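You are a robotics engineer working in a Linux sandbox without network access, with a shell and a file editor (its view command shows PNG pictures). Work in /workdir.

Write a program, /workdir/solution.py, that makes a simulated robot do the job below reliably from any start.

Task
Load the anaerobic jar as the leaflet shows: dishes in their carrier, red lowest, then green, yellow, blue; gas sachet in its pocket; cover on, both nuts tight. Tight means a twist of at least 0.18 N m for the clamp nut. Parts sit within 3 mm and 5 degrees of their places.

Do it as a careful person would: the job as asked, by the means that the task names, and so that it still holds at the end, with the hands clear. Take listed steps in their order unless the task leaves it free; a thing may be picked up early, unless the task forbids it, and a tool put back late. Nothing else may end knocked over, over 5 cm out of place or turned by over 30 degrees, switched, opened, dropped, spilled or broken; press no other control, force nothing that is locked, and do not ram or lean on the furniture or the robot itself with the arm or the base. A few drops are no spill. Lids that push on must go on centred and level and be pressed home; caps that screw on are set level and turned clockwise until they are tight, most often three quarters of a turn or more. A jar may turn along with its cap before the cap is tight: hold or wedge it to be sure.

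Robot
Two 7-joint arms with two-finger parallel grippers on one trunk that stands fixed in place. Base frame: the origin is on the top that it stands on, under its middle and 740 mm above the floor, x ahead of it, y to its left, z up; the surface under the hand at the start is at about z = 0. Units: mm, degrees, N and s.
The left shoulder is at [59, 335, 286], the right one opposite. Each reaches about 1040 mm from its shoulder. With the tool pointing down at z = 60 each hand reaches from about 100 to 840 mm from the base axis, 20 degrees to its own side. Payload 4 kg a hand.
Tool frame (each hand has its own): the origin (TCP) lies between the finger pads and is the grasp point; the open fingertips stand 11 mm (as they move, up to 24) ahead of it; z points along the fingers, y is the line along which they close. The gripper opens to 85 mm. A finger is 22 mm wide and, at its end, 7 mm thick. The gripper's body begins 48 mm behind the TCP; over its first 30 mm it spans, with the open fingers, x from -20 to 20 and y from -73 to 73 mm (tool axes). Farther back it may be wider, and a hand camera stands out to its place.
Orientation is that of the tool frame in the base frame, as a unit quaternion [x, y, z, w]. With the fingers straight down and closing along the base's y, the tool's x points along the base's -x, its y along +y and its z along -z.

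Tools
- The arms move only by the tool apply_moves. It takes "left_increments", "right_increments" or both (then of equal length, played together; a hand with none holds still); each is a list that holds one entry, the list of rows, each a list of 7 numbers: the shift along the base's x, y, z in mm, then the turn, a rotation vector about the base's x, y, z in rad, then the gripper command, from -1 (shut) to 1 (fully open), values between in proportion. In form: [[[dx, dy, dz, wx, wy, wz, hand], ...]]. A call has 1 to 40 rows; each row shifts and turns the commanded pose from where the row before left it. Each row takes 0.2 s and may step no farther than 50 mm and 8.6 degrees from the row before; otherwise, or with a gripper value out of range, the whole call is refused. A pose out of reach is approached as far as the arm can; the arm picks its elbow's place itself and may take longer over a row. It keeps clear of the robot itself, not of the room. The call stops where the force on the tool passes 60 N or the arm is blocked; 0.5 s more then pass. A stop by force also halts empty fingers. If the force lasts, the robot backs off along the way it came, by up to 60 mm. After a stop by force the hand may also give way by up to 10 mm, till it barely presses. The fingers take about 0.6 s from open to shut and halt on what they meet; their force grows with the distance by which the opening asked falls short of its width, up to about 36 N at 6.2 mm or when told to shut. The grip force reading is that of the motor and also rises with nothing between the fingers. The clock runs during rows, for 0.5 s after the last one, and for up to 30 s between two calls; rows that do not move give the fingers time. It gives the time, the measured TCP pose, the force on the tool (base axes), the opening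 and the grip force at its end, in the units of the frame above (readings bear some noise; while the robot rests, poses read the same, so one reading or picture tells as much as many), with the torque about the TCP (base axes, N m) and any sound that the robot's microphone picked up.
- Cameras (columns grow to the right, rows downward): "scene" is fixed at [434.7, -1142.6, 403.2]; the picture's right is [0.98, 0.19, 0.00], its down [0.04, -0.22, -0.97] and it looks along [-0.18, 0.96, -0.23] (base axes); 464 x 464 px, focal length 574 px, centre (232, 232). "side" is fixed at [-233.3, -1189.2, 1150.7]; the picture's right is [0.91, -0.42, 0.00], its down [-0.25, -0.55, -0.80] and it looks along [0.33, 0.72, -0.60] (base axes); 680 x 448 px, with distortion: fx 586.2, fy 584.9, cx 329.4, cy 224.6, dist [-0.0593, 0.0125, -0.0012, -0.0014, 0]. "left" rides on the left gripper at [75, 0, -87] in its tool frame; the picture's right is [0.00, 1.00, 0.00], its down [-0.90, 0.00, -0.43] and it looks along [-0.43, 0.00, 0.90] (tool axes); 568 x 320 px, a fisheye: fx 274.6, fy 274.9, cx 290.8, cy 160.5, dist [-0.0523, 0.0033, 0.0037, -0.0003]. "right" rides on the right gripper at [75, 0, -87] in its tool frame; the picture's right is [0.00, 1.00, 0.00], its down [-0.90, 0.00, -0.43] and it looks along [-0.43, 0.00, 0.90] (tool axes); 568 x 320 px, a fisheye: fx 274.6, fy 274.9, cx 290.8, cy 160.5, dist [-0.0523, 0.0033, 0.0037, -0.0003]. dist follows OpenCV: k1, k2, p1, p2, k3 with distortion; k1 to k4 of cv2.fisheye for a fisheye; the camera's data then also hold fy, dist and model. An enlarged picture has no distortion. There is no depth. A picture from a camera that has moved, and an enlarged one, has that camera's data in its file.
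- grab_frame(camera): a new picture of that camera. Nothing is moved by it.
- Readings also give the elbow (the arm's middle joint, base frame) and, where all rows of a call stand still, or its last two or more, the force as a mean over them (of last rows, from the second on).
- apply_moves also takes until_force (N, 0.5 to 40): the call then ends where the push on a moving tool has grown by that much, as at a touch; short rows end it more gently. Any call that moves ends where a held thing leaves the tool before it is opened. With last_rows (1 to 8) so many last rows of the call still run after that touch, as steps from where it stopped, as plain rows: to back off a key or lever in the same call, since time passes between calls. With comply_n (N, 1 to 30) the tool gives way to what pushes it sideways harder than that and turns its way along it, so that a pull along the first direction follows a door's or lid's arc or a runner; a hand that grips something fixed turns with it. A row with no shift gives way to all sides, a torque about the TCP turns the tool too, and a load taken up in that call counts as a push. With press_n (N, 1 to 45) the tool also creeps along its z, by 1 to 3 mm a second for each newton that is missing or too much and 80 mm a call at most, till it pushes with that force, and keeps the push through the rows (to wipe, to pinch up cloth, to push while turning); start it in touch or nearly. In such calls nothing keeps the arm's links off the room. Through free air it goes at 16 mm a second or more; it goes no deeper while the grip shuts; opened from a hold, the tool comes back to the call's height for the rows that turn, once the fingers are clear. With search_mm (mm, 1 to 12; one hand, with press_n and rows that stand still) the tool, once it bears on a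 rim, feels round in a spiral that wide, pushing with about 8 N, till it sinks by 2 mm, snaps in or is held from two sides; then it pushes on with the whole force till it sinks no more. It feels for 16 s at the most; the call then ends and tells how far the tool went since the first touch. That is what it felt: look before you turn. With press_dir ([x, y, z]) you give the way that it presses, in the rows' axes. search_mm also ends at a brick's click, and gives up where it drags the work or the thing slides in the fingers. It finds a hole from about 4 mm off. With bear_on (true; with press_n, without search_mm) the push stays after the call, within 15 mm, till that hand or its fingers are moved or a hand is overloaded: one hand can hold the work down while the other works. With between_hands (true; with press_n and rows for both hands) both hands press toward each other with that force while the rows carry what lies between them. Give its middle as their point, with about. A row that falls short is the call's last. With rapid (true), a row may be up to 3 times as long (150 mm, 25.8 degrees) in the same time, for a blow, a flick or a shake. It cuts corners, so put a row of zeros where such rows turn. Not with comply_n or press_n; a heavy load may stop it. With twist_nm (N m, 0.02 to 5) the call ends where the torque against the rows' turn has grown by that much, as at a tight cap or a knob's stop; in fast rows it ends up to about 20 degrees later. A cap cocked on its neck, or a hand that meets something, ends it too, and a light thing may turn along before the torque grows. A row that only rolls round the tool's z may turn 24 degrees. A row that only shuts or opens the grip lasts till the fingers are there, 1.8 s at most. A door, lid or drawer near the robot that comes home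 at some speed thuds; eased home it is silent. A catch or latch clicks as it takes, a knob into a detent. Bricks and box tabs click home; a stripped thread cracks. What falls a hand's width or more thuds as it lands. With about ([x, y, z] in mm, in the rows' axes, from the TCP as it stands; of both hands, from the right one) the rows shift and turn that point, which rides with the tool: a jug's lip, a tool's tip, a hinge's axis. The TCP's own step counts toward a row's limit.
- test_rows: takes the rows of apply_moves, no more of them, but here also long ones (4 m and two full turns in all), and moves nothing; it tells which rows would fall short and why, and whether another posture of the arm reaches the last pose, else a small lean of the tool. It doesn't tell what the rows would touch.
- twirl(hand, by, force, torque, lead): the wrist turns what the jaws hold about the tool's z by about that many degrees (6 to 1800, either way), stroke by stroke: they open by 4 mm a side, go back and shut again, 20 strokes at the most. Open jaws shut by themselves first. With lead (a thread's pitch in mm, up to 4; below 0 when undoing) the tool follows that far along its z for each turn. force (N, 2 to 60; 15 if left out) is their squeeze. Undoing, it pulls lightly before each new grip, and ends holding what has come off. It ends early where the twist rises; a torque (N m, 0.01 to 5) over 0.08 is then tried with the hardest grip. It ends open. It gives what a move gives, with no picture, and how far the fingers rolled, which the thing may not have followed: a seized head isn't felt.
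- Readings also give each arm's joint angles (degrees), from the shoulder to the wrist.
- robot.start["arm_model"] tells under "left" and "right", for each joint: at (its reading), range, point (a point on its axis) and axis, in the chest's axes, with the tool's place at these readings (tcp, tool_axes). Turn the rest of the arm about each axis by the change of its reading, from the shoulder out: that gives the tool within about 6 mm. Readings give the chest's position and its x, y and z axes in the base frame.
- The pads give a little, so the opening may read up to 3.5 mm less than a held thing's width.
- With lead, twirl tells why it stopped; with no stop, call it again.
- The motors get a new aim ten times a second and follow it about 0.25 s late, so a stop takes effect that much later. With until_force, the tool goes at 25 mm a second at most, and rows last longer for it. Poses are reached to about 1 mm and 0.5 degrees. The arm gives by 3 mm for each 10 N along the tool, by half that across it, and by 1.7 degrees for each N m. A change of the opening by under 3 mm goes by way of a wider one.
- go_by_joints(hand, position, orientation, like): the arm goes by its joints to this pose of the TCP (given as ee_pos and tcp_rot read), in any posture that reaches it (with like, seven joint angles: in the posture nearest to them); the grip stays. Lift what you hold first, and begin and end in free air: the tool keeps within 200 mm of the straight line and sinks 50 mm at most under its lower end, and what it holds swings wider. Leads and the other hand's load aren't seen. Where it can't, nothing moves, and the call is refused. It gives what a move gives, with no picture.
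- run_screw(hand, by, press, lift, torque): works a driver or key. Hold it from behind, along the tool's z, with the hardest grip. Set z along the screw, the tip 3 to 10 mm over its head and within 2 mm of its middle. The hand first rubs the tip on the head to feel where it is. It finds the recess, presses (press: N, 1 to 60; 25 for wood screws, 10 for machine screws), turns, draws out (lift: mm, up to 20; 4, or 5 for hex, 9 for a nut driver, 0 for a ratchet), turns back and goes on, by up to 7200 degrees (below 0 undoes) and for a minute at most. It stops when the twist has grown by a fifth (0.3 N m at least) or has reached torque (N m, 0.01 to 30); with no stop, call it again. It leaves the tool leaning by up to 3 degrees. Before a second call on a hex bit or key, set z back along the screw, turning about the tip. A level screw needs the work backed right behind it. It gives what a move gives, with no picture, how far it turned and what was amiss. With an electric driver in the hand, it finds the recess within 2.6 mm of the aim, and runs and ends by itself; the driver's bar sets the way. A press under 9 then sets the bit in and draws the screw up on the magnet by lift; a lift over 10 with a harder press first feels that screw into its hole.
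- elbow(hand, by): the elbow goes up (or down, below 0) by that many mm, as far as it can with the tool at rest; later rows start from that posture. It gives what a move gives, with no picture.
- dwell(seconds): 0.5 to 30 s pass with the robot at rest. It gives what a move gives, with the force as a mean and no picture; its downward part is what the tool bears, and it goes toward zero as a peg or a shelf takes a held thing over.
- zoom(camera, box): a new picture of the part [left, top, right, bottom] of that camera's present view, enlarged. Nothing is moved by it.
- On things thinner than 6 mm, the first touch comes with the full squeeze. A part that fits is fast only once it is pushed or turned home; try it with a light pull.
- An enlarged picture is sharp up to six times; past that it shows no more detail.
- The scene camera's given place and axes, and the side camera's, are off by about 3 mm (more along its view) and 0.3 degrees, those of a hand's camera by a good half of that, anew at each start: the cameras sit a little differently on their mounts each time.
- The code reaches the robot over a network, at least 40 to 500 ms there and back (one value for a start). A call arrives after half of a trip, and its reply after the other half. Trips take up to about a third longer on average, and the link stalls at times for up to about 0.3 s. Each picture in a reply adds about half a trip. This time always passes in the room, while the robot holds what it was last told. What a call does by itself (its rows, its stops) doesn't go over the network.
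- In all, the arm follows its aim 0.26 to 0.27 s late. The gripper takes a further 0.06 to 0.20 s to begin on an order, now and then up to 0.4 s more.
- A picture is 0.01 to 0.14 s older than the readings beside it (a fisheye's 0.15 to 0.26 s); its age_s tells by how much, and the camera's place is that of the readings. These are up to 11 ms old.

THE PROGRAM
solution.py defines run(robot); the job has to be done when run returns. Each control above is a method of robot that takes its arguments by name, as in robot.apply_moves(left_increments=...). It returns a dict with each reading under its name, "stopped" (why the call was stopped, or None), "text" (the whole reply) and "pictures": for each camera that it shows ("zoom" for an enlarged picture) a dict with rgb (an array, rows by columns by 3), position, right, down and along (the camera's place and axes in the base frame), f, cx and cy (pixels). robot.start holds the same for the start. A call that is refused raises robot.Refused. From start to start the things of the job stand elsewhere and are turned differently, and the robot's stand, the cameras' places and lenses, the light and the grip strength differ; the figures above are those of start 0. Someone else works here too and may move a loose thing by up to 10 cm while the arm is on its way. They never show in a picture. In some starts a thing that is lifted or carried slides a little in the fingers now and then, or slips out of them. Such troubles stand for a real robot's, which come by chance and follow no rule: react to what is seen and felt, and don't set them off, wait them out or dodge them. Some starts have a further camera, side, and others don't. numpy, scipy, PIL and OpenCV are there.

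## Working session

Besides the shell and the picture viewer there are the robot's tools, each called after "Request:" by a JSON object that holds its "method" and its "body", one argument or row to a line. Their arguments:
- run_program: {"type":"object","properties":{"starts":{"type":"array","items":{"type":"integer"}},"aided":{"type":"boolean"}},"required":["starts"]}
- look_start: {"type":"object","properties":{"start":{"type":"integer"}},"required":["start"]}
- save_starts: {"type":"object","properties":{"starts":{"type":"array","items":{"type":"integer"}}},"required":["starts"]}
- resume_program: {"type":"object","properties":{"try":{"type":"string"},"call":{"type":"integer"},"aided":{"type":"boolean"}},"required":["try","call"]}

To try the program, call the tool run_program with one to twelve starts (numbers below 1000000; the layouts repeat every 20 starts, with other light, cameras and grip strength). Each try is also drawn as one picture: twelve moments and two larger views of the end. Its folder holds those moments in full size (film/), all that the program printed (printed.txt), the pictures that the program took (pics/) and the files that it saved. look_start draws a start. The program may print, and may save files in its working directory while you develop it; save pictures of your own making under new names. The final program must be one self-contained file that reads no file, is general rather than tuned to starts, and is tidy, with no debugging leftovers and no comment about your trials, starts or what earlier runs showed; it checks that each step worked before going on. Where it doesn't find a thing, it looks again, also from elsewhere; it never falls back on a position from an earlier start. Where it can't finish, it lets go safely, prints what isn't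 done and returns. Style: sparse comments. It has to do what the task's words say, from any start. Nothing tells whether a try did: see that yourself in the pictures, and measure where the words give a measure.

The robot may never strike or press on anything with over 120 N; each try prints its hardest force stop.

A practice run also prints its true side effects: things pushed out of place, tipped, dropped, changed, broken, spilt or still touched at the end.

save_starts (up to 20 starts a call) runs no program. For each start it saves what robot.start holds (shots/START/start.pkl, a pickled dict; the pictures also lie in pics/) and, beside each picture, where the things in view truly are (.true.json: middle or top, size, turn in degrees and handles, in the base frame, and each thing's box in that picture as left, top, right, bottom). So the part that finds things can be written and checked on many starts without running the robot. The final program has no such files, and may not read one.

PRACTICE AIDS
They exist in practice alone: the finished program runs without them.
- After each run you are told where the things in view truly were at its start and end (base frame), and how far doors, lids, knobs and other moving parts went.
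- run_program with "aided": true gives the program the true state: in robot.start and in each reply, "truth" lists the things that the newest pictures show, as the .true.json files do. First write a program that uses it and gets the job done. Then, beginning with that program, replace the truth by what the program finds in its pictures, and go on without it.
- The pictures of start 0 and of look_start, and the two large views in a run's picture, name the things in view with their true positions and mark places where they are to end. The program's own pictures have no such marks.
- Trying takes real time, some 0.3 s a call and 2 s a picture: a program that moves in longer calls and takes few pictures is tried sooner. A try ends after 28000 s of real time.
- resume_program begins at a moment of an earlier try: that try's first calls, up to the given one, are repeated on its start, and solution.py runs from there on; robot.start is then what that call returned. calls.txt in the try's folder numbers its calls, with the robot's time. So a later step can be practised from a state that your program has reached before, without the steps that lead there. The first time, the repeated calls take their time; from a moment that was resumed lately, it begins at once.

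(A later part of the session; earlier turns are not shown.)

Request:
{"method": "run_program", "body": {
  "starts": [112,119,116,103,108]
}}

```text
start 112: the program ran to its end; ended at 1119 s after 718 calls; force stops 0; side effects: none; picture: runs/038_start112/film.png
truly, at the start (base frame, mm): anaerobic jar middle [318.0, -47.0, 69.0], turned 24.0 degrees; dish carrier middle [519.0, 88.0, 50.0], turned 18.0 degrees; culture dish middle [328.0, 190.0, 8.0], turned 77.0 degrees; culture dish middle [255.0, 325.0, 8.0], turned -14.0 degrees; culture dish middle [239.0, 111.0, 8.0], turned 176.0 degrees; culture dish middle [127.0, 14.0, 8.0], turned -37.0 degrees; gas sachet middle [235.0, -256.0, 53.0], turned -113.0 degrees; jar cover middle [450.0, -289.0, 18.0], turned 84.0 degrees; clamp nut middle [471.0, -140.0, 9.0], turned -102.0 degrees; clamp nut middle [470.0, -4.0, 9.0], turned -45.0 degrees; jar leaflet middle [692.0, -7.0, 133.0], turned -95.0 degrees; sachet stand middle [235.0, -256.0, 15.0], turned -113.0 degrees; float bell middle [370.0, -460.0, 18.0], turned -90.0 degrees
truly, at the end (base frame, mm): anaerobic jar middle [319.0, -45.0, 69.0], turned 22.0 degrees; dish carrier middle [323.0, -55.0, 58.0], turned 21.0 degrees; culture dish middle [324.0, -58.0, 19.0], turned 22.0 degrees; culture dish middle [324.0, -58.0, 33.0], turned 22.0 degrees; culture dish middle [324.0, -58.0, 48.0], turned 21.0 degrees; culture dish middle [324.0, -57.0, 63.0], turned 20.0 degrees; gas sachet middle [305.0, -10.0, 56.0], turned -158.0 degrees; jar cover middle [319.0, -45.0, 136.0], turned 22.0 degrees; clamp nut middle [242.0, -77.0, 136.0], turned -76.0 degrees; clamp nut middle [396.0, -14.0, 136.0], turned 21.0 degrees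; float bell middle [370.0, -460.0, 18.0], turned -90.0 degrees; silicone bung middle [290.0, -540.0, 16.0], turned -90.0 degrees; sachet stand middle [235.0, -256.0, 15.0], turned -113.0 degrees
Trying again: the fingers did not close on the second nut.
The first nut is tight at 0.59 N m.
The second nut is tight at 0.36 N m.
The jar is loaded and closed.

start 119: the program ran to its end; ended at 1182 s after 687 calls; force stops 0; side effects: none; picture: runs/038_start119/film.png
truly, at the start (base frame, mm): anaerobic jar middle [398.0, -47.0, 69.0], turned 170.0 degrees; dish carrier middle [485.0, 103.0, 50.0], turned -171.0 degrees; culture dish middle [343.0, 126.0, 8.0], turned 174.0 degrees; culture dish middle [140.0, 23.0, 8.0], turned -148.0 degrees; culture dish middle [336.0, 273.0, 8.0], turned 34.0 degrees; culture dish middle [116.0, -194.0, 8.0], turned -29.0 degrees; gas sachet middle [210.0, -261.0, 53.0], turned -84.0 degrees; jar cover middle [402.0, -275.0, 18.0], turned 119.0 degrees; clamp nut middle [259.0, -91.0, 9.0], turned 111.0 degrees; clamp nut middle [224.0, 97.0, 9.0], turned -73.0 degrees; jar leaflet middle [632.0, -178.0, 133.0], turned -89.0 degrees; sachet stand middle [210.0, -261.0, 15.0], turned -84.0 degrees
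truly, at the end (base frame, mm): anaerobic jar middle [398.0, -47.0, 69.0], turned 169.0 degrees; dish carrier middle [401.0, -36.0, 58.0], turned 169.0 degrees; culture dish middle [401.0, -31.0, 19.0], turned 170.0 degrees; culture dish middle [402.0, -34.0, 33.0], turned 169.0 degrees; culture dish middle [401.0, -34.0, 48.0], turned 170.0 degrees; culture dish middle [401.0, -34.0, 63.0], turned 169.0 degrees; gas sachet middle [392.0, -85.0, 56.0], turned -11.0 degrees; jar cover middle [398.0, -47.0, 136.0], turned 170.0 degrees; clamp nut middle [479.0, -62.0, 136.0], turned 138.0 degrees; clamp nut middle [316.0, -32.0, 136.0], turned 111.0 degrees; float bell middle [320.0, -510.0, 18.0], turned -90.0 degrees; sachet stand middle [210.0, -261.0, 15.0], turned -84.0 degrees; silicone bung middle [240.0, -590.0, 16.0], turned -90.0 degrees
Trying again: the left arm met something; stopped in row 3 (left hand): the force on the tool changed by as much as was asked; the commanded pose now lies on the row's line, as far along as the tool got.
The first nut is tight at 0.40 N m.
The second nut is tight at 0.33 N m.
The jar is loaded and closed.

start 116: the program ran to its end; ended at 1532 s after 800 calls; force stops 0; side effects: none; picture: runs/038_start116/film.png
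truly, at the start (base frame, mm): anaerobic jar middle [326.0, -7.0, 69.0], turned 172.0 degrees; dish carrier middle [303.0, 187.0, 50.0], turned -72.0 degrees; culture dish middle [187.0, 193.0, 8.0], turned 116.0 degrees; culture dish middle [80.0, 194.0, 8.0], turned -44.0 degrees; culture dish middle [106.0, 106.0, 8.0], turned -82.0 degrees; culture dish middle [366.0, -146.0, 8.0], turned 20.0 degrees; gas sachet middle [45.0, -167.0, 53.0], turned -61.0 degrees; jar cover middle [336.0, -319.0, 18.0], turned -34.0 degrees; clamp nut middle [377.0, 264.0, 9.0], turned 174.0 degrees; clamp nut middle [128.0, -125.0, 9.0], turned 126.0 degrees; jar leaflet middle [610.0, -65.0, 133.0], turned -93.0 degrees
truly, at the end (base frame, mm): anaerobic jar middle [329.0, -7.0, 69.0], turned 171.0 degrees; dish carrier middle [331.0, 3.0, 58.0], turned 170.0 degrees; culture dish middle [331.0, 7.0, 19.0], turned 170.0 degrees; culture dish middle [331.0, 5.0, 33.0], turned 170.0 degrees; culture dish middle [331.0, 6.0, 48.0], turned 169.0 degrees; culture dish middle [331.0, 6.0, 63.0], turned 170.0 degrees; gas sachet middle [323.0, -46.0, 56.0], turned -9.0 degrees; jar cover middle [329.0, -8.0, 136.0], turned -9.0 degrees; clamp nut middle [411.0, -21.0, 136.0], turned -133.0 degrees; clamp nut middle [247.0, 6.0, 136.0], turned -11.0 degrees; float bell middle [270.0, -460.0, 18.0], turned -90.0 degrees; silicone bung middle [190.0, -540.0, 16.0], turned -90.0 degrees
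Trying again: the green dish is not where it was expected.
The first nut is tight at 0.35 N m.
The second nut is tight at 0.39 N m.
The jar is loaded and closed.

start 103: the program ran to its end; ended at 1034 s after 641 calls; force stops 0; side effects: none; picture: runs/038_start103/film.png
truly, at the start (base frame, mm): anaerobic jar middle [348.0, -30.0, 69.0], turned -172.0 degrees; dish carrier middle [135.0, -27.0, 50.0], turned 130.0 degrees; culture dish middle [374.0, 326.0, 8.0], turned -109.0 degrees; culture dish middle [264.0, 164.0, 8.0], turned -3.0 degrees; culture dish middle [25.0, 175.0, 8.0], turned 38.0 degrees; culture dish middle [211.0, -234.0, 8.0], turned -66.0 degrees; gas sachet middle [167.0, -338.0, 53.0], turned -95.0 degrees; jar cover middle [378.0, -325.0, 18.0], turned -56.0 degrees; clamp nut middle [307.0, 102.0, 9.0], turned -165.0 degrees; clamp nut middle [154.0, 71.0, 9.0], turned 120.0 degrees; jar leaflet middle [648.0, -134.0, 133.0], turned -91.0 degrees
truly, at the end (base frame, mm): anaerobic jar middle [348.0, -30.0, 69.0], turned -170.0 degrees; dish carrier middle [348.0, -20.0, 58.0], turned -169.0 degrees; culture dish middle [347.0, -17.0, 19.0], turned -170.0 degrees; culture dish middle [348.0, -18.0, 33.0], turned -170.0 degrees; culture dish middle [347.0, -17.0, 48.0], turned -170.0 degrees; culture dish middle [347.0, -17.0, 63.0], turned -170.0 degrees; gas sachet middle [355.0, -68.0, 56.0], turned 9.0 degrees; jar cover middle [347.0, -30.0, 136.0], turned 9.0 degrees; clamp nut middle [430.0, -17.0, 136.0], turned -174.0 degrees; clamp nut middle [266.0, -44.0, 136.0], turned 67.0 degrees; float bell middle [320.0, -510.0, 18.0], turned -90.0 degrees; sachet stand middle [167.0, -338.0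, 15.0], turned -95.0 degrees; silicone bung middle [240.0, -590.0, 16.0], turned -90.0 degrees
The first nut is tight at 0.38 N m.
The second nut is tight at 0.32 N m.
The jar is loaded and closed.

start 108: the program ran to its end; ended at 1515 s after 989 calls; force stops 0; side effects: none; picture: runs/038_start108/film.png
truly, at the start (base frame, mm): anaerobic jar middle [300.0, 86.0, 69.0], turned -93.0 degrees; dish carrier middle [467.0, 100.0, 50.0], turned -48.0 degrees; culture dish middle [305.0, 292.0, 8.0], turned 2.0 degrees; culture dish middle [101.0, 8.0, 8.0], turned -153.0 degrees; culture dish middle [166.0, 308.0, 8.0], turned 153.0 degrees; culture dish middle [206.0, -60.0, 8.0], turned -78.0 degrees; gas sachet middle [182.0, -232.0, 53.0], turned -122.0 degrees; jar cover middle [394.0, -191.0, 18.0], turned 59.0 degrees; clamp nut middle [185.0, 219.0, 9.0], turned -126.0 degrees; clamp nut middle [117.0, -82.0, 9.0], turned -166.0 degrees; jar leaflet middle [662.0, 60.0, 133.0], turned -88.0 degrees
truly, at the end (base frame, mm): anaerobic jar middle [303.0, 92.0, 69.0], turned -87.0 degrees; dish carrier middle [294.0, 93.0, 62.0], turned -91.0 degrees; culture dish middle [291.0, 90.0, 22.0], turned -88.0 degrees; culture dish middle [292.0, 93.0, 37.0], turned -86.0 degrees; culture dish middle [288.0, 92.0, 53.0], turned -103.0 degrees; culture dish middle [308.0, 133.0, 37.0], turned -40.0 degrees; gas sachet middle [344.0, 93.0, 56.0], turned 93.0 degrees; jar cover middle [303.0, 92.0, 137.0], turned 93.0 degrees; clamp nut middle [511.0, -129.0, 11.0], turned 144.0 degrees; clamp nut middle [299.0, 175.0, 136.0], turned -179.0 degrees; float bell middle [320.0, -410.0, 18.0], turned -90.0 degrees; silicone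 bung middle [240.0, -490.0, 16.0], turned -90.0 degrees; fermentation flask middle [290.0, -650.0, 83.0], turned -90.0 degrees; sachet stand middle [182.0, -232.0, 15.0], turned -122.0 degrees
Trying again: the second nut is not to be seen on its stud.
Trying again: the second nut is not where it was expected.
Trying again: the second nut is not where it was expected.
Trying again: the second nut is not where it was expected.
Trying again: the second nut is not where it was expected.
Trying again: the second nut is not where it was expected.
Not done: the second nut is not in its place; the first nut is not tight; the second nut is not tight.
```

View /workdir/runs/038_start108/film.png

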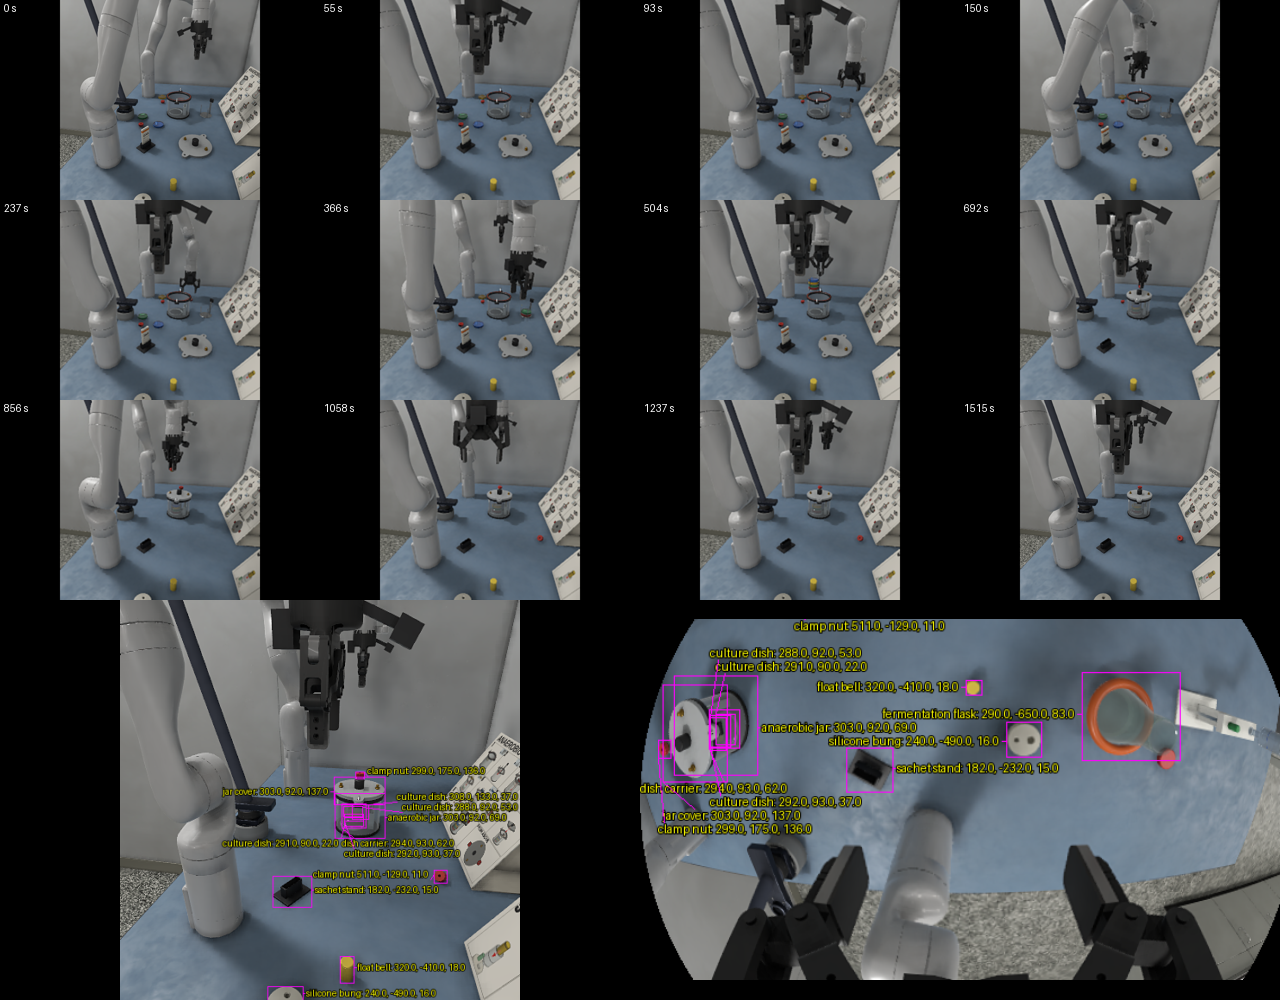

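```bash
cd /workdir/runs/038_start108; ls; cat printed.txt; wc -l calls.txt; ls pics | wc -l; head -5 calls.txt | cut -c1-300
```

```text
calls.txt
film
film.png
pics
printed.txt
solution.py
Trying again: the second nut is not to be seen on its stud.
Trying again: the second nut is not where it was expected.
Trying again: the second nut is not where it was expected.
Trying again: the second nut is not where it was expected.
Trying again: the second nut is not where it was expected.
Trying again: the second nut is not where it was expected.
Not done: the second nut is not in its place; the first nut is not tight; the second nut is not tight.
989 calls.txt
294
1 1.9 s apply_moves
2 3.4 s apply_moves
3 12.0 s go_by_joints
4 18.8 s go_by_joints
5 19.0 s test_rows
```

```bash
cd /workdir/runs/038_start108; ls pics | grep png | tr '\n' ' '; echo; ls film; cat pics/$(ls pics | grep json | sed -n 50p); sed -n 330,470p calls.txt | awk '{printf "%s:%s:%s ", $1,$2,substr($4,1,5)}'
```

```text
000_left.png 000_right.png 000_scene.png 000_side.png 015_right.png 023_right.png 029_right.png 036_right.png 053_left.png 061_left.png 067_left.png 074_left.png 080_zoom.png 084_zoom.png 089_zoom.png 095_zoom.png 099_zoom.png 1003_right.png 1008_right.png 1016_right.png 1020_zoom.png 1023_zoom.png 1026_zoom.png 1040_zoom.png 1043_zoom.png 1046_zoom.png 104_zoom.png 107_zoom.png 111_zoom.png 126_zoom.png 130_zoom.png 134_zoom.png 140_zoom.png 146_zoom.png 161_zoom.png 167_zoom.png 172_zoom.png 179_zoom.png 188_zoom.png 199_zoom.png 207_zoom.png 211_zoom.png 223_zoom.png 234_zoom.png 245_zoom.png 255_zoom.png 264_zoom.png 267_zoom.png 279_zoom.png 292_zoom.png 302_zoom.png 312_zoom.png 321_zoom.png 325_zoom.png 336_zoom.png 340_zoom.png 349_zoom.png 352_zoom.png 364_zoom.png 367_zoom.png 375_zoom.png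 379_zoom.png 388_zoom.png 400_zoom.png 411_zoom.png 416_zoom.png 426_zoom.png 433_zoom.png 442_zoom.png 445_zoom.png 460_zoom.png 473_zoom.png 483_zoom.png 487_zoom.png 494_zoom.png 505_zoom.png 574_zoom.png 584_zoom.png 587_zoom.png 591_zoom.png 604_zoom.png 608_zoom.png 611_zoom.png 615_zoom.png 619_zoom.png 622_zoom.png 625_zoom.png 628_zoom.png 634_right.png 642_right.png 646_right.png 650_right.png 665_left.png 673_left.png 677_left.png 681_left.png 685_zoom.png 689_zoom.png 693_zoom.png 696_zoom.png 703_left.png 711_left.png 716_left.png 722_left.png 736_right.png 743_right.png 748_right.png 755_right.png 759_zoom.png 762_zoom.png 765_zoom.png 780_zoom.png 783_zoom.png 786_zoom.png 792_left.png 800_left.png 805_left.png 811_left.png 826_right.png 833_right.png 838_right.png 844_right.png 847_zoom.png 850_zoom.png 853_zoom.png 868_zoom.png 871_zoom.png 874_zoom.png 880_left.png 888_left.png 892_left.png 896_left.png 911_right.png 918_right.png 922_right.png 926_right.png 929_zoom.png 932_zoom.png 935_zoom.png 950_zoom.png 954_zoom.png 957_zoom.png 964_left.png 972_left.png 977_left.png 983_left.png 996_right.png 
00_0s.png
01_55s.png
02_93s.png
03_150s.png
04_237s.png
05_366s.png
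06_504s.png
07_692s.png
08_856s.png
09_1058s.png
10_1237s.png
11_1515s.png
{"position": [288.0, 313.5, 86.7], "right": [0.05, -0.9987, -0.0053], "down": [-0.3858, -0.0242, 0.9223], "along": [-0.9212, -0.0441, -0.3865], "f": 857.5, "cx": 275.2, "cy": 493.0, "age_s": 0.237}330:499.5:test_ 331:503.8:apply 332:504.0:zoom 333:504.4:test_ 334:506.3:apply 335:506.4:zoom 336:507.5:apply 337:513.4:apply 338:514.9:apply 339:516.4:apply 340:518.0:apply 341:519.3:apply 342:520.8:apply 343:522.7:apply 344:522.9:zoom 345:523.5:test_ 346:525.8:apply 347:527.9:apply 348:530.0:apply 349:531.3:apply 350:531.5:test_ 351:532.6:apply 352:534.5:apply 353:536.6:apply 354:538.7:apply 355:538.9:zoom 356:540.2:apply 357:541.9:apply 358:543.2:apply 359:544.8:apply 360:545.9:apply 361:546.3:test_ 362:549.0:apply 363:552.9:apply 364:554.2:elbow 365:557.7:apply 366:557.9:zoom 367:558.2:test_ 368:560.6:elbow 369:562.9:apply 370:563.0:zoom 371:564.1:apply 372:568.2:apply 373:569.7:apply 374:571.8:apply 375:574.7:apply 376:576.8:apply 377:578.1:apply 378:579.6:apply 379:581.5:apply 380:581.7:zoom 381:582.3:test_ 382:586.0:apply 383:589.5:apply 384:590.8:elbow 385:593.1:apply 386:593.3:zoom 387:594.6:apply 388:596.4:apply 389:597.7:apply 390:599.5:apply 391:600.6:apply 392:600.9:test_ 393:602.1:elbow 394:606.9:apply 395:607.0:zoom 396:607.4:test_ 397:609.5:apply 398:609.7:zoom 399:610.9:apply 400:611.8:apply 401:613.1:apply 402:614.0:apply 403:614.9:apply 404:615.8:apply 405:616.8:apply 406:618.6:apply 407:620.0:apply 408:622.2:apply 409:623.8:apply 410:625.3:apply 411:626.6:apply 412:626.8:zoom 413:627.7:test_ 414:632.2:apply 415:634.3:apply 416:636.4:apply 417:638.0:elbow 418:639.3:apply 419:639.8:test_ 420:641.1:apply 421:643.0:apply 422:644.9:apply 423:647.4:apply 424:651.7:apply 425:651.9:zoom 426:653.3:apply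 427:654.8:apply 428:656.3:apply 429:657.6:apply 430:658.7:apply 431:659.3:test_ 432:663.4:apply 433:665.5:apply 434:665.7:zoom 435:666.1:test_ 436:668.0:apply 437:670.0:apply 438:670.1:zoom 439:670.6:test_ 440:671.9:apply 441:673.4:apply 442:675.1:apply 443:676.8:apply 444:679.0:apply 445:679.1:zoom 446:680.2:apply 447:681.5:apply 448:682.8:apply 449:683.7:apply 450:685.5:apply 451:692.2:apply 452:693.5:apply 453:695.1:apply 454:697.0:apply 455:697.1:zoom 456:701.6:apply 457:704.5:elbow 458:706.6:apply 459:707.7:apply 460:711.5:apply 461:712.9:apply 462:716.7:apply 463:717.6:apply 464:718.9:apply 465:722.8:apply 466:723.9:apply 467:727.9:apply 468:728.8:apply 469:730.1:apply 470:734.0:apply 
```

```bash
cd /workdir; grep -n "^def \|^class \|    def " solution.py | awk -F'[ (]+' '{printf "%s%s %s | ", $1,$2,$3}' ; ls dev dev/parts; wc -l dev/parts/*
```

```text
17:classTrouble Exception): | 21:classCramped Trouble): | 25:defplace x=0.0, | 30:defturn vector): | 36:deftool x, | 41:defraised pose, | 45:defat_height pose, | 49:defcarry pose, | 53:definverse pose): | 57:defyaw_of pose): | 61:defis_steep pose): | 66:defwrap angle, | 70:defturn_between a, | 74:defapart a, | 78:defunit v): | 82:deframp value, | 93:deftip_ahead opening): | 98:defhand_boxes opening): | 111:defbox_points low, | 116:defshift change): | 123:classView:  | 126:def __init__ | 142:def camera | 145:def hide | 149:def project | 160:def sample | 168:def sees | 171:def is_speckled | 178:defarc radius, | 186:defline start, | 193:defrectangle x0, | 200:deffacing edges, | 204:deffar_side edges, | 208:defnear_side edges, | 212:defoutline top, | 219:defflanks centre, | 231:defhalf_turned edges): | 235:defmarked *groups): | 240:defdrawn view, | 252:defcontrast inner, | 258:deftrace view, | 284:deffit views, | 293:def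 moved | 298:def misses | 318:defsearch view, | 351:defjar_edges eye, | 361:defcover_edges eye, | 372:defcarrier_edges eye): | 378:defdish_edges tint, | 390:defsachet_edges eye, | 401:defnut_edges eye): | 417:defstud_edges eye): | 422:defmoved_edges shape, | 429:defpast_stack edges, | 437:defdrum radius, | 443:defblock half_x, | 447:classGrip:  | 450:def __init__ | 456:def moved | 462:classKind:  | 471:def __init__ | 476:classFallen Kind): | 482:def __init__ | 491:defround_grips yaws, | 531:defdish_kinds colour): | 540:classPart:  | 543:def __init__ | 548:def guises | 553:def pose | 556:def seen_at | 559:def pass_to | 563:def rides_on | 566:def root | 569:def twins | 573:classBerth:  | 576:def __init__ | 579:def miss | 583:def is_met | 594:classArm:  | 595:def __init__ | 610:def reading | 614:def pose | 620:def opening | 624:def is_resting | 628:def twist | 632:def posture | 650:def skeleton | 657:def gap | 661:def roll | 664:def leeway | 669:def reach | 678:def poise | 685:def flexion | 689:def drawn_in | 694:def sweep | 713:def rows | 730:def still | 733:def play | 740:def follow | 744:def can_follow | 748:def settle | 755:def ask_opening | 758:def set_opening | 762:def spin | 767:def raise_elbow | 774:def safe_count | 784:def unwind | 792:classLink:  | 795:def __init__ | 798:def call | 814:defshades view): | 828:classChart:  | 833:def __init__ | 838:def votes | 847:def ring | 857:def candidates | 867:def surroundings | 900:classScene:  | 903:def __init__ | 923:def free_seats | 928:def goals | 931:def perches | 938:def riders | 941:def placed | 945:def note_place | 950:def signs | 957:def held_by | 960:def shape | 965:def edges | 973:def edges | 983:def obstacles | 995:defroom_round boxes, | 1004:defclearance pose, | 1012:defrate arm, | 1021:defis_barred arm, | 1026:deflast_stroke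 middle): | 1031:defway_in arm, | 1038:defpair_hands scene, | 1066:classMove:  | 1067:def __init__ | 1071:classPlanner:  | 1074:def __init__ | 1080:def rated | 1089:def takes | 1095:def ends | 1102:def direct | 1111:def free_spots | 1123:def by_way_of | 1145:classHands:  | 1148:def __init__ | 1155:def other | 1158:def hang | 1164:def above | 1167:def level_at | 1173:def route | 1190:def write_off | 1197:def check_load | 1203:def go | 1209:def glide | 1220:def rest | 1224:def make_way | 1231:def travel | 1238:def viewpoint | 1252:def viewpoints | 1270:def picture | 1281:def close_up | 1291:def match | 1314:def look_for | 1326:def find | 1336:def calibrate | 1342:def novelty | 1364:def survey | 1376:def guesses | 1389:def on_cover | 1398:def take_stock | 1413:def search_bench | 1432:def confirm | 1461:classJob Hands): | 1462:def __init__ | 1469:def close_on | 1498:def pick | 1505:def measure_hold | 1523:def lower | 1538:def let_go | 1543:def set_down | 1555:def put_aside | 1562:def shift_part | 1568:def clear_carrier | 1573:def loadable | 1583:def bring | 1599:def tip_up | 1609:def unload | 1625:def aim | 1630:def ease | 1642:def hover | 1649:def insert | 1665:def inspect | 1683:def stroke | 1695:def start_nut | 1715:def look_at_nut | 1725:def regrip | 1736:def check_grip | 1741:def screw | 1750:def run_down | 1763:def hold_down | 1777:def tighten | 1793:def finish_nut | 1819:def advance | 1842:def fetch | 1857:def deliver | 1866:def recover | 1876:def begin | 1885:def end | 1895:def work | 1920:defrun robot): | dev:
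base0.py
build_dev.sh
build_final.py
caps.py
chain.py
collect.py
collect2.py
devrun.py
drop_test.py
dv.py
ed.py
entry_test.py
exit_test.py
f1.py
final_v1.py
flip_test.py
g1.py
g2.py
g3.py
g4.py
g5.py
geo.py
jm.sh
k1.py
k2.py
m0.pkl
mktruth.py
mock.py
mont.py
nut_test.py
nut_test2.py
p1.py
parts
s1.py
skip_dishes.py
slip_test.py
t1.py
t10.py
t11.py
t12.py
t13.py
t14.py
t15.py
t16.py
t2.py
t3.py
t4.py
t5.py
t6.py
t7.py
t8.py
t9.py
tab.py
tip_test.py
truth.json
two_test.py

dev/parts:
10_base.py
20_view.py
30_parts.py
40_arm.py
45_survey.py
50_plan.py
60_hands.py
70_job.py
   94 dev/parts/10_base.py
  257 dev/parts/20_view.py
  246 dev/parts/30_parts.py
  226 dev/parts/40_arm.py
   87 dev/parts/45_survey.py
  250 dev/parts/50_plan.py
  316 dev/parts/60_hands.py
  486 dev/parts/70_job.py
 1962 total
```

```bash
cd /workdir; cat dev/parts/70_job.py
```

```text
# ---------------------------------------------------------------- the job

PITCH, TIGHT, HOLD_DOWN = 1.0, 0.3, 15.0
MOST_TROUBLES, MOST_REPEATS = 20, 5


class Job(Hands):
    def __init__(self, robot):
        super().__init__(robot)
        self.loose_nuts = list(self.scene.nuts)
        self.current = None

    # Taking up and setting down

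    def close_on(self, move, part):
        """Brings the open fingers round the part, checking its place on the way, and shuts them."""
        arm, grip, self.current = move.arm, move.grip, part
        self.scene.note_place(part, move.source)
        arm.ask_opening(grip.width + (18 if part.holder is None else 12))
        self.travel(arm, raised(move.source @ grip.pose, 45))
        free = FLAT if part.holder in (None, self.scene.stand) else LEVEL
        if not self.match(self.close_up(arm, part, 12), part, 13, 5, free):
            self.find(part, [arm], spread=25, turned=30, sides=2)
            self.travel(arm, raised(part.pose @ grip.pose, 45))
            self.match(self.close_up(arm, part, 6), part, 6, 5)
        if apart(part.pose, move.source) > 8:
            raise Trouble(f"the {part.name} has been moved")
        pose = part.pose @ grip.pose
        self.go(arm, [raised(pose, 25)], step=12)
        try:
            self.go(arm, [raised(pose, 5)], step=5, until_force=4)
            self.go(arm, [pose], step=2, until_force=4)
            note("grip at", arm.pose, "err", arm.pose[:3, 3] - pose[:3, 3], turn_between(arm.pose, pose))  #dev
            arm.set_opening(0)
            note("closed", arm.opening, arm.reading("ft_force"), arm.reading("grasp_force"), arm.pose)  #dev
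            if not grip.width - 5 < arm.opening < grip.width + 3:
                arm.set_opening(grip.width + 12)
                raise Trouble(f"the fingers did not close on the {part.name}")
        except Trouble:
            part.root().lost = True
            if part.failures:
                self.barred.append((arm, pose))
            raise
        part.grip = grip

    def pick(self, move, part):
        self.close_on(move, part)
        part.pass_to(move.arm)
        part.offset[1, 3] = inverse(move.grip.pose)[1, 3]
        part.seated, part.handled = False, True
        self.go(move.arm, [raised(move.arm.pose, 12)], step=6)

    def measure_hold(self, arm, part):
        """Notes how the part lies in the fingers; returns whether the picture showed it."""
        view = self.close_up(arm, part, 8)
        edges = functools.partial(moved_edges, self.scene.shape(part), part.offset)
        starts = [shift([x, 0, z, 0, lean, 0]) for x, z, lean in
                  ((0, 0, 0), (0, 5, 0), (4, 2, 0), (-4, 2, 0), (0, 2, 7), (0, 2, -7), (0, 10, 0), (0, 2, 15), (0, 2, -15))]
        best, share = arm.pose, 0.0
        for start in starts:
            pose, found = fit([view], edges, arm.pose @ start, FREE, (4.0, 3.0, 1.5, 0.8, 0.6),
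                              stiffness=np.array([0.2, 0.2, 0.2, 3.0, 0.3, 0.3]))
            if found > share + 0.03:
                best, share = pose, found
            if share > 0.85:
                break
        keep(view, part, best @ part.offset, share)  #dev
        change = inverse(arm.pose) @ best  #dev
        note("in hand", part.name, "pic", view.index, "moved", change[:3, 3], turn_between(np.eye(4), change), "share", share)  #dev
        if share > 0.6:
            part.seen_at(best @ part.offset)
        return share > 0.6

    def lower(self, arm, part, goal, mouth, push):
        """Lets the held part down until it bears; returns its height over the goal, or None if nothing bore it."""
        pose = goal @ inverse(part.offset)
        stages = [(mouth + 8, 5, 3), (mouth + 2.5, 2, 3), (max(mouth - 6, 3), 1.5, push), (4, 4, push),
                  (-6, 1, max(3, push / 2))]
        for height, step, force in stages:
            if height < arm.pose[2, 3] - pose[2, 3] - 1:
                stopped = arm.follow([raised(pose, height)], step=step, until_force=force)
                self.check_load(arm)
                if height == mouth + 2.5 and not stopped and part.kind in (COVER, NUT):
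                    arm.settle(raised(pose, height))
                note("  lower", height, "off", arm.pose[:3, 3] - pose[:3, 3], turn_between(arm.pose, pose), arm.reading("ft_force"), arm.opening)  #dev
                if stopped:
                    return arm.pose[2, 3] - pose[2, 3]
        return None

    def let_go(self, arm, part, holder):
        arm.set_opening(part.grip.width + 9)
        part.pass_to(holder)
        self.go(arm, [raised(arm.pose, 20)], step=8, until_force=6)

    def set_down(self, arm, part, spot):
        self.travel(arm, raised(spot @ inverse(part.offset), 40))
        self.measure_hold(arm, part)
        left = self.lower(arm, part, spot, 0, 3)
        early = left is not None and left > 5
        if early and part.failures < 4:
            part.failures += 2
            self.barred.append((arm, spot @ part.grip.pose))
            raise Trouble(f"something is in the way of the {part.name}")
        self.let_go(arm, part, None)
        part.offset, part.lost = spot, early

    def put_aside(self, arm, part):
        """Sets the held part back on the bench."""
        move = Planner(self.scene, part, None, self.barred).by_way_of(lambda spot: 1.0, [Move(1.0, arm, part.grip)])
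        if not move.arm:
            raise Cramped(f"there is no room for the {part.name}")
        self.set_down(arm, part, move.goal)

    def shift_part(self, move, part):
        self.pick(move, part)
        self.set_down(move.arm, part, move.goal)

    # Placing

    def clear_carrier(self, berth):
        """Moves the carrier to where the hands can load it and lift it, if they cannot where it stands."""
        carrier = self.scene.carrier
        planner = Planner(self.scene, carrier, self.scene.jar, self.barred)

        def loadable(spot):
            return max(planner.rated(arm, spot @ berth.seats[0] @ grip.pose, grip.width + 6, planner.loose)
                       for arm in self.arms for grip in berth.grips)

        if loadable(carrier.pose) < 0.45:
            ends = planner.ends(self.scene.goals(carrier), self.scene.berths[carrier].grips)
            move = planner.by_way_of(lambda spot: min(loadable(spot), max(0.3, planner.direct(spot, ends).score)))
            note("carrier first", loadable(carrier.pose), move.score, move.goal)  #dev
            if move.arm and loadable(move.goal) > loadable(carrier.pose) + 0.1:
                self.shift_part(move, carrier)

    def bring(self, part, receiver, goals, grips):
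        """Picks the part up in one of the grips that suits a goal, after moving it on the bench if none does."""
        for least in (0.0 if part.kind is SACHET else 0.4, 0.2, -2.0):
            planner = Planner(self.scene, part, receiver, self.barred)
            ends = planner.ends(goals, grips)
            move = planner.direct(part.pose, ends)
            note("plan", part.name, move.score, move.arm and (move.arm.side, move.grip.pitch))  #dev
            if move.score < least:
                detour = planner.by_way_of(lambda spot: planner.direct(spot, ends).score)
                note("detour", detour.score, detour.arm and (detour.arm.side, detour.grip.pitch), detour.goal)  #dev
                if detour.arm and detour.score > move.score:
                    self.shift_part(detour, part)
                    continue
            if move.arm:
                self.pick(move, part)
                return move
        raise Cramped(f"no grip takes the {part.name} to its place")

    def tip_up(self, part):
        """Turns a fallen part a quarter turn towards upright, and sets it down again."""
        fallen = part.kind
        spots = Planner(self.scene, part).free_spots()[:240]
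        move = self.bring(part, None, [spot @ inverse(fallen.quarter) for spot in spots], fallen.tipping)
        part.kind, part.offset = fallen.righted, part.offset @ fallen.quarter
        part.grip = move.grip.moved(inverse(fallen.quarter))
        self.set_down(move.arm, part, move.goal @ fallen.quarter)
        self.find(part, turned=30 if isinstance(part.kind, Fallen) else 180)

    def unload(self, dish):
        """Lifts the top dish out of the carrier, past its handle, and sets it on the bench."""
        carrier, berth = self.scene.carrier, self.scene.berths[dish]
        if not self.match(self.find(carrier, spread=8, turned=15), dish, 5, 180):
            self.find(dish, spread=6)
        planner = Planner(self.scene, dish, carrier, self.barred)
        takes = list(planner.takes(dish.pose, [grip.moved(place(yaw=-yaw_of(dish.offset))) for grip in berth.grips]))
        ends = planner.ends(self.scene.goals(dish), berth.grips)
        move = planner.by_way_of(lambda spot: max(0.3, planner.direct(spot, ends).score), takes)
        if not move.arm:
            raise Cramped(f"no grip takes the {dish.name} out of the carrier")
        self.pick(move, dish)
        out = at_height(dish.pose, 76) @ inverse(dish.offset)
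        self.go(move.arm, [out, place(*carrier.pose[:3, 1] * -7) @ out], step=5)
        self.set_down(move.arm, dish, move.goal)

    def aim(self, arm, berth):
        """Measures the receiver; returns the seat, turned the way that suits the hand, and its pose."""
        part, receiver = berth.part, berth.receiver
        obstacles = self.scene.obstacles(arm, part, receiver)

        def ease(seat):
            pose = receiver.pose @ seat @ inverse(part.offset)
            return sum(max(0, rate(arm, pose, arm.opening + 6, obstacles - [0, 0, 0, slack])) for slack in (0, 1.5, 3))

        seat = max((twin for seat in self.scene.free_seats(part) for twin in part.twins(seat)), key=ease)
        note("aim", part.name, seat, np.array([ease(twin) for twin in part.twins(seat)][:2]))  #dev
        self.find(receiver, [arm], receiver.pose @ seat @ inverse(part.offset), 12, 10, LEVEL if part.kind is COVER else FLAT)
        self.scene.jar.offset[2, 3] = 0.0
        if ease(seat) <= 0:
            part.failures += 2
            raise Trouble(f"this grip does not take the {part.name} to its place")
        return seat, receiver.pose @ seat

    def hover(self, arm, part, pose):
        """Brings the held part to the pose and makes up for how it lies in the fingers."""
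        self.travel(arm, pose @ inverse(part.offset))
        if not self.measure_hold(arm, part) and not part.failures:
            raise Trouble(f"the {part.name} has shifted in the fingers")
        self.go(arm, [pose @ inverse(part.offset)], step=5)

    def insert(self, arm, berth):
        part, receiver = berth.part, berth.receiver
        seat, goal = self.aim(arm, berth)
        if receiver is self.scene.carrier:
            aside = goal @ place(0, -7)
            self.hover(arm, part, at_height(aside, 114))
            self.go(arm, [at_height(aside, 76) @ inverse(part.offset)], step=5, until_force=3)
        else:
            self.hover(arm, part, at_height(goal, CRUISE))
        left = self.lower(arm, part, goal, berth.mouth, berth.push)
        note("left", part.name, left)  #dev
        if left is None or left > 3.5:
            raise Trouble(f"the {part.name} did not come to its seat")
        self.let_go(arm, part, receiver)
        part.offset = seat
        self.go(arm, [self.above(arm, arm.pose)], pause=2)

    def inspect(self, arm, berth):
        """Checks by a picture that the part sits on a seat, with any dishes still right in it."""
        part, receiver, stack = berth.part, berth.receiver, self.scene.riders(berth.part)
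        view, turned = self.close_up(arm, receiver, 6), 180 if part in self.scene.dishes else 10
        if not (self.match(view, receiver, 4, 3) and self.match(view, part, 4, turned)):
            view = self.find(receiver, spread=8, turned=6)
            if not (self.match(view, part, 6, turned) or self.look_for(part, spread=6)):
                self.write_off(part)
                raise Trouble(f"the {part.name} is not to be seen in its place")
        part.seated = berth.is_met() and all(self.scene.berths[dish].is_met()
                                             for dish in stack[-1:] if self.match(view, dish, 4, 30))
        if not part.seated:
            for dish in stack:
                dish.seated = False
            raise Trouble(f"the {part.name} does not sit right")

    # Nuts

    def stroke(self, arm, axis):
        """The yaw at which a clockwise stroke round the axis begins, and the stroke's length."""
        middle = tool(*axis, NUT_SEAT + NUT_GRIP, -arm.roll(tool(*axis, NUT_SEAT + NUT_GRIP, 0)))
        obstacles = self.scene.obstacles(arm, self.scene.jar)
        rolls = np.arange(120, -121, -30)
        free = [rate(arm, middle @ place(yaw=-roll), NUT_OPENING, obstacles) > 0 for roll in rolls]
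        runs = [[roll for roll, _ in run] for good, run in itertools.groupby(zip(rolls, free), lambda pair: pair[1]) if good]
        run = max(runs, key=len, default=[])
        if len(run) < 3:
            raise Cramped("the hand has no room to turn the nut")
        return yaw_of(middle) + run[0], float(run[0] - run[-1])

    def start_nut(self, arm, berth):
        """Sets the held nut on its stud and turns it until the thread holds it."""
        nut = berth.part
        stud = Part("stud", STUD)
        stud.holder, stud.offset = berth.receiver, self.aim(arm, berth)[0]
        self.find(stud, [arm], spread=2.5, turned=0, free=FLAT[:2], sides=2)
        goal = stud.pose
        yaw, length = self.stroke(arm, goal[:2, 3])
        goal = goal @ place(yaw=yaw - yaw_of(goal @ inverse(nut.offset)))
        self.hover(arm, nut, raised(goal, 32))
        left = self.lower(arm, nut, goal, berth.mouth, berth.push)
        note("left", nut.name, left)  #dev
        if left is None or not 4 < left < berth.mouth - 0.4:
            raise Trouble(f"the {nut.name} did not find its stud")
        poses = [raised(goal, left - 1.5 * share) @ place(yaw=-length * share) @ inverse(nut.offset)
                 for share in np.linspace(0, 1, int(length / 8) + 1)[1:]]
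        arm.follow(poses, twist_nm=0.12)
        note("first stroke", nut.pose, arm.reading("ft_force"), arm.reading("wrist_torque"))  #dev
        self.check_load(arm)
        self.let_go(arm, nut, berth.receiver)
        nut.seated, nut.failures = True, 0

    def look_at_nut(self, arm, nut):
        """Looks at a nut on its stud from just above; returns how far over its seat it is."""
        self.go(arm, [at_height(arm.pose, nut.pose[2, 3] + 65)], pause=2)
        if not self.match(self.close_up(arm, nut, 6), nut, 5, 15, LEVEL):
            if not self.look_for(nut, [arm], spread=6, free=LEVEL):
                self.find(self.scene.jar, spread=8, turned=6)
                self.write_off(nut)
                raise Trouble(f"the {nut.name} is not to be seen on its stud")
        return nut.pose[2, 3] - NUT_SEAT

    def regrip(self, arm, nut, yaw):
        """Rolls the open hand back to this yaw and shuts it on the nut."""
        pose = tool(*nut.pose[:2, 3], max(nut.pose[2, 3], NUT_SEAT) + NUT_GRIP, yaw)
        arm.ask_opening(NUT_OPENING)
        arm.spin(arm.roll(arm.pose) - arm.roll(pose), 23.5)
        arm.raise_elbow(130)
        self.go(arm, [pose], step=5, until_force=5)
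        arm.set_opening(0)
        self.check_grip(arm, nut)

    @staticmethod
    def check_grip(arm, nut):
        if not 22 < arm.opening < 29:
            arm.set_opening(NUT_OPENING)
            raise Trouble(f"the fingers are not on the {nut.name}")

    def screw(self, arm, nut, by, step, limit):
        """Turns the gripped nut on; returns how far it went and whether the twist stopped it."""
        before = arm.roll(arm.pose)
        stopped = arm.spin(by, step, PITCH * by / 360, twist_nm=limit)
        turned = before - arm.roll(arm.pose)
        nut.seen_at(place(*nut.pose[:2, 3], nut.pose[2, 3] - PITCH * turned / 360, yaw_of(arm.pose) - 15))
        note("screw", round(nut.pose[2, 3] - NUT_SEAT, 1), "turned", round(turned), arm.pose, arm.opening, arm.reading("ft_force"), arm.reading("wrist_torque"))  #dev
        self.check_grip(arm, nut)
        return turned, bool(stopped)

    def run_down(self, arm, nut):
        """Spins a started nut down until it meets the cover."""
        first, length = self.stroke(arm, nut.pose[:2, 3])
        stalls = 0
        while stalls < 3 and nut.pose[2, 3] > NUT_SEAT - 0.8:
            close = nut.pose[2, 3] < NUT_SEAT + 1.8
            self.regrip(arm, nut, first)
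            _, stopped = self.screw(arm, nut, length, 12 if close else 23.5, 0.1)
            stalls += 3 if close and (stopped or arm.twist > 0.13) else stopped
            arm.set_opening(NUT_OPENING)
        nut.offset[2, 3] = max(nut.offset[2, 3], NUT_SEAT)
        self.go(arm, [raised(arm.pose, 25)], step=8)

    def hold_down(self, arm, poses):
        """Presses the shut fingers on the cover, so that the jar cannot turn along with a nut."""
        pose = next((pose for pose in poses if self.route(arm, raised(pose, 12))), None)
        if pose is None:
            self.barred += [(arm, pose) for pose in poses]
            raise Trouble(f"the {arm.side} hand has no way to the cover")
        arm.ask_opening(0)
        self.glide(arm, raised(pose, 12))
        arm.follow([raised(pose, -4)], step=3, until_force=3)
        arm.play(arm.still(6), press_n=HOLD_DOWN, press_dir=[0, 0, -1], bear_on=True)
        note("hold", arm.pose, arm.pose[:3, 3] - pose[:3, 3], arm.reading("ft_force"))  #dev
        if arm.reading("ft_force")[2] < HOLD_DOWN / 2 or abs(arm.pose[2, 3] - pose[2, 3]) > 6:
            self.barred.append((arm, pose))
            raise Trouble("the hand does not bear on the cover")

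    def tighten(self, arm, nut, first):
        """Turns the nut on by small steps until it bears the twist at rest; returns that twist."""
        total, most, limit = 0.0, 0.0, 600.0
        while total < limit and most < TIGHT:
            self.regrip(arm, nut, first)
            end = total + LAST_STROKE
            while total < min(end, limit) and most < TIGHT:
                by = 4.0 if most > 0.1 or total < 10 else 8.0
                self.screw(arm, nut, by, 3.5, 1.0)
                total, most = total + by, max(most, arm.twist)
                limit = min(limit, total + 120) if most > 0.15 else limit
            arm.set_opening(NUT_OPENING)
        if most < 0.8 * TIGHT:
            raise Trouble(f"the {nut.name} does not get tight")
        return most

    def finish_nut(self, nut):
        """Tightens the nut while the other hand holds the jar."""
        self.find(self.scene.jar, spread=20, turned=15)
        arm, grip, helper, presses = pair_hands(self.scene, nut, self.barred)
        note("pair", arm.side, grip, presses[0])  #dev
        arm.ask_opening(NUT_OPENING)
        lookout = at_height(grip, nut.pose[2, 3] + 65)
        self.travel(arm, lookout)
        if self.look_at_nut(arm, nut) > 2.2 and nut.failures < 2:
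            nut.failures += 1
            return self.run_down(arm, nut)
        self.hold_down(helper, presses)
        if not arm.can_follow(last_stroke(grip)):
            self.barred.append((arm, grip))
            raise Trouble("the hands are in each other's way")
        twist = self.tighten(arm, nut, yaw_of(last_stroke(grip)[0]))
        self.go(helper, [raised(helper.pose, 20)], step=8)
        self.go(arm, [raised(arm.pose, 25), lookout], step=8)
        height = self.look_at_nut(arm, nut)
        note("tight", nut.name, "height", height)  #dev
        if height > 2.5:
            raise Trouble(f"the {nut.name} binds above its seat")
        self.loose_nuts.remove(nut)
        print(f"The {nut.name} is tight at {twist:.2f} N m.")
        self.make_way(arm)

    # The whole

    def advance(self):
        """Does the next thing that is left; returns False when nothing is."""
        scene = self.scene
        berth = next((berth for berth in scene.berths.values() if not berth.part.seated), None)
        nut = next((nut for nut in self.loose_nuts if nut.seated), None)
        held = next((part for part in scene.parts if part.holder in self.arms), None)
        self.current = held or (berth.part if berth else nut)
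        if not self.charted or any(part.lost for part in scene.parts):
            self.take_stock()
        elif not all(arm.calibrated for arm in self.arms):
            self.calibrate(max((arm for arm in self.arms if not arm.calibrated), key=lambda arm: apart(arm.pose, arm.rest)))
        elif held and held is berth.part and held.grip in berth.grips:
            self.deliver(held.holder, berth)
        elif held:
            self.put_aside(held.holder, held)
        elif berth:
            self.fetch(berth)
        elif nut:
            self.finish_nut(nut)
        else:
            return False
        return True

    def fetch(self, berth):
        """Takes the part in hand, or first does what that waits for."""
        part, scene = berth.part, self.scene
        stack = scene.riders(scene.carrier) if berth.receiver is scene.carrier else []
        if berth.receiver is scene.carrier:
            self.clear_carrier(berth)
        if stack and not stack[-1].seated:
            self.unload(stack[-1])
        elif isinstance(part.kind, Fallen):
            self.tip_up(part)
        elif part.kind is NUT and part.holder is scene.jar and np.linalg.norm(berth.miss()[:2, 3]) < 3:
            part.seated = True
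        else:
            self.bring(part, berth.receiver, scene.goals(part), berth.grips)

    def deliver(self, arm, berth):
        if berth.part.kind is NUT:
            self.start_nut(arm, berth)
            self.look_at_nut(arm, berth.part)
            self.run_down(arm, berth.part)
        else:
            self.insert(arm, berth)
            self.inspect(arm, berth)

    def recover(self):
        """Lifts the hands clear, and sets down a part that has failed too often in its grip."""
        for arm in self.arms:
            part = self.scene.held_by(arm)
            if self.above(arm, arm.pose)[2, 3] > arm.pose[2, 3] + 1:
                self.go(arm, [self.above(arm, arm.pose)], step=5, until_force=15)
            if part and part.failures >= 3:
                self.put_aside(arm, part)
                part.failures = 1

    def begin(self):
        for arm in self.arms:
            arm.follow([at_height(arm.pose, arm.rest[2, 3])])
        for arm in self.arms:
            try:
                arm.unwind()
            except Trouble:
                self.rest(arm)
            note("unwound", arm.pose, arm.reading("joint angles"))  #dev

    def end(self):
        for arm in self.arms * 3:
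            try:
                self.recover()
                if self.scene.held_by(arm):
                    self.put_aside(arm, self.scene.held_by(arm))
                self.make_way(arm)
            except Trouble as trouble:
                print(f"While clearing away: {trouble}.")

    def work(self):
        troubles, steps = [], [self.begin]
        while len(troubles) < MOST_TROUBLES:
            try:
                if steps:
                    steps.pop()()
                if not self.advance():
                    break
            except Trouble as trouble:
                print(f"Trying again: {trouble}.")
                gist = str(trouble).split(";")[0]
                troubles, steps = [*troubles, gist], [self.recover]
                if self.current:
                    self.current.failures += 1
                if isinstance(trouble, Cramped):
                    self.barred.clear()
                if isinstance(trouble, Cramped) or troubles[-3:].count(gist) == 3:
                    self.charted = False
                if troubles[-MOST_REPEATS:].count(gist) == MOST_REPEATS:
                    break
        self.end()
        return ([f"the {part.name} is not in its place" for part in self.scene.berths if not part.seated]
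                + [f"the {nut.name} is not tight" for nut in self.loose_nuts])


def run(robot):
    undone = Job(robot).work()
    print(f"Not done: {'; '.join(undone)}." if undone else "The jar is loaded and closed.")
```

```bash
cd /workdir; cat dev/mont.py; cd runs/038_start108; python3 - <<'E'
from PIL import Image, ImageDraw
names=['325','336','340','349','352','364','367','375','379','388','400','411']
W=400
im=Image.new('RGB',(W*4,W*3))
for i,n in enumerate(names):
    a=Image.open(f'pics/{n}_zoom.png').convert('RGB'); a.thumbnail((W,W))
    ImageDraw.Draw(a).text((4,4),n,fill=(255,255,0))
    im.paste(a,((i%4)*W,(i//4)*W))
im.save('/tmp/m.png')
E
```

```text
import sys
from PIL import Image, ImageDraw
def mont(files,out,cols=3,size=None,rot=0,label=False):
    ims=[Image.open(f).convert('RGB').rotate(rot) for f in files]
    if size: ims=[i.resize((size,int(size*i.size[1]/i.size[0])),Image.LANCZOS) for i in ims]
    w=max(i.size[0] for i in ims); h=max(i.size[1] for i in ims)
    rows=(len(ims)+cols-1)//cols
    M=Image.new('RGB',(w*cols,h*rows))
    for k,i in enumerate(ims):
        if label: ImageDraw.Draw(i).text((3,3),files[k].split('/',1)[-1][-40:],fill=(255,255,0))
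        M.paste(i,(k%cols*w,k//cols*h))
    M.save(out)
if __name__=='__main__':
    mont(sys.argv[4:],sys.argv[1],int(sys.argv[2]),int(sys.argv[3]) or None,label=True)
```

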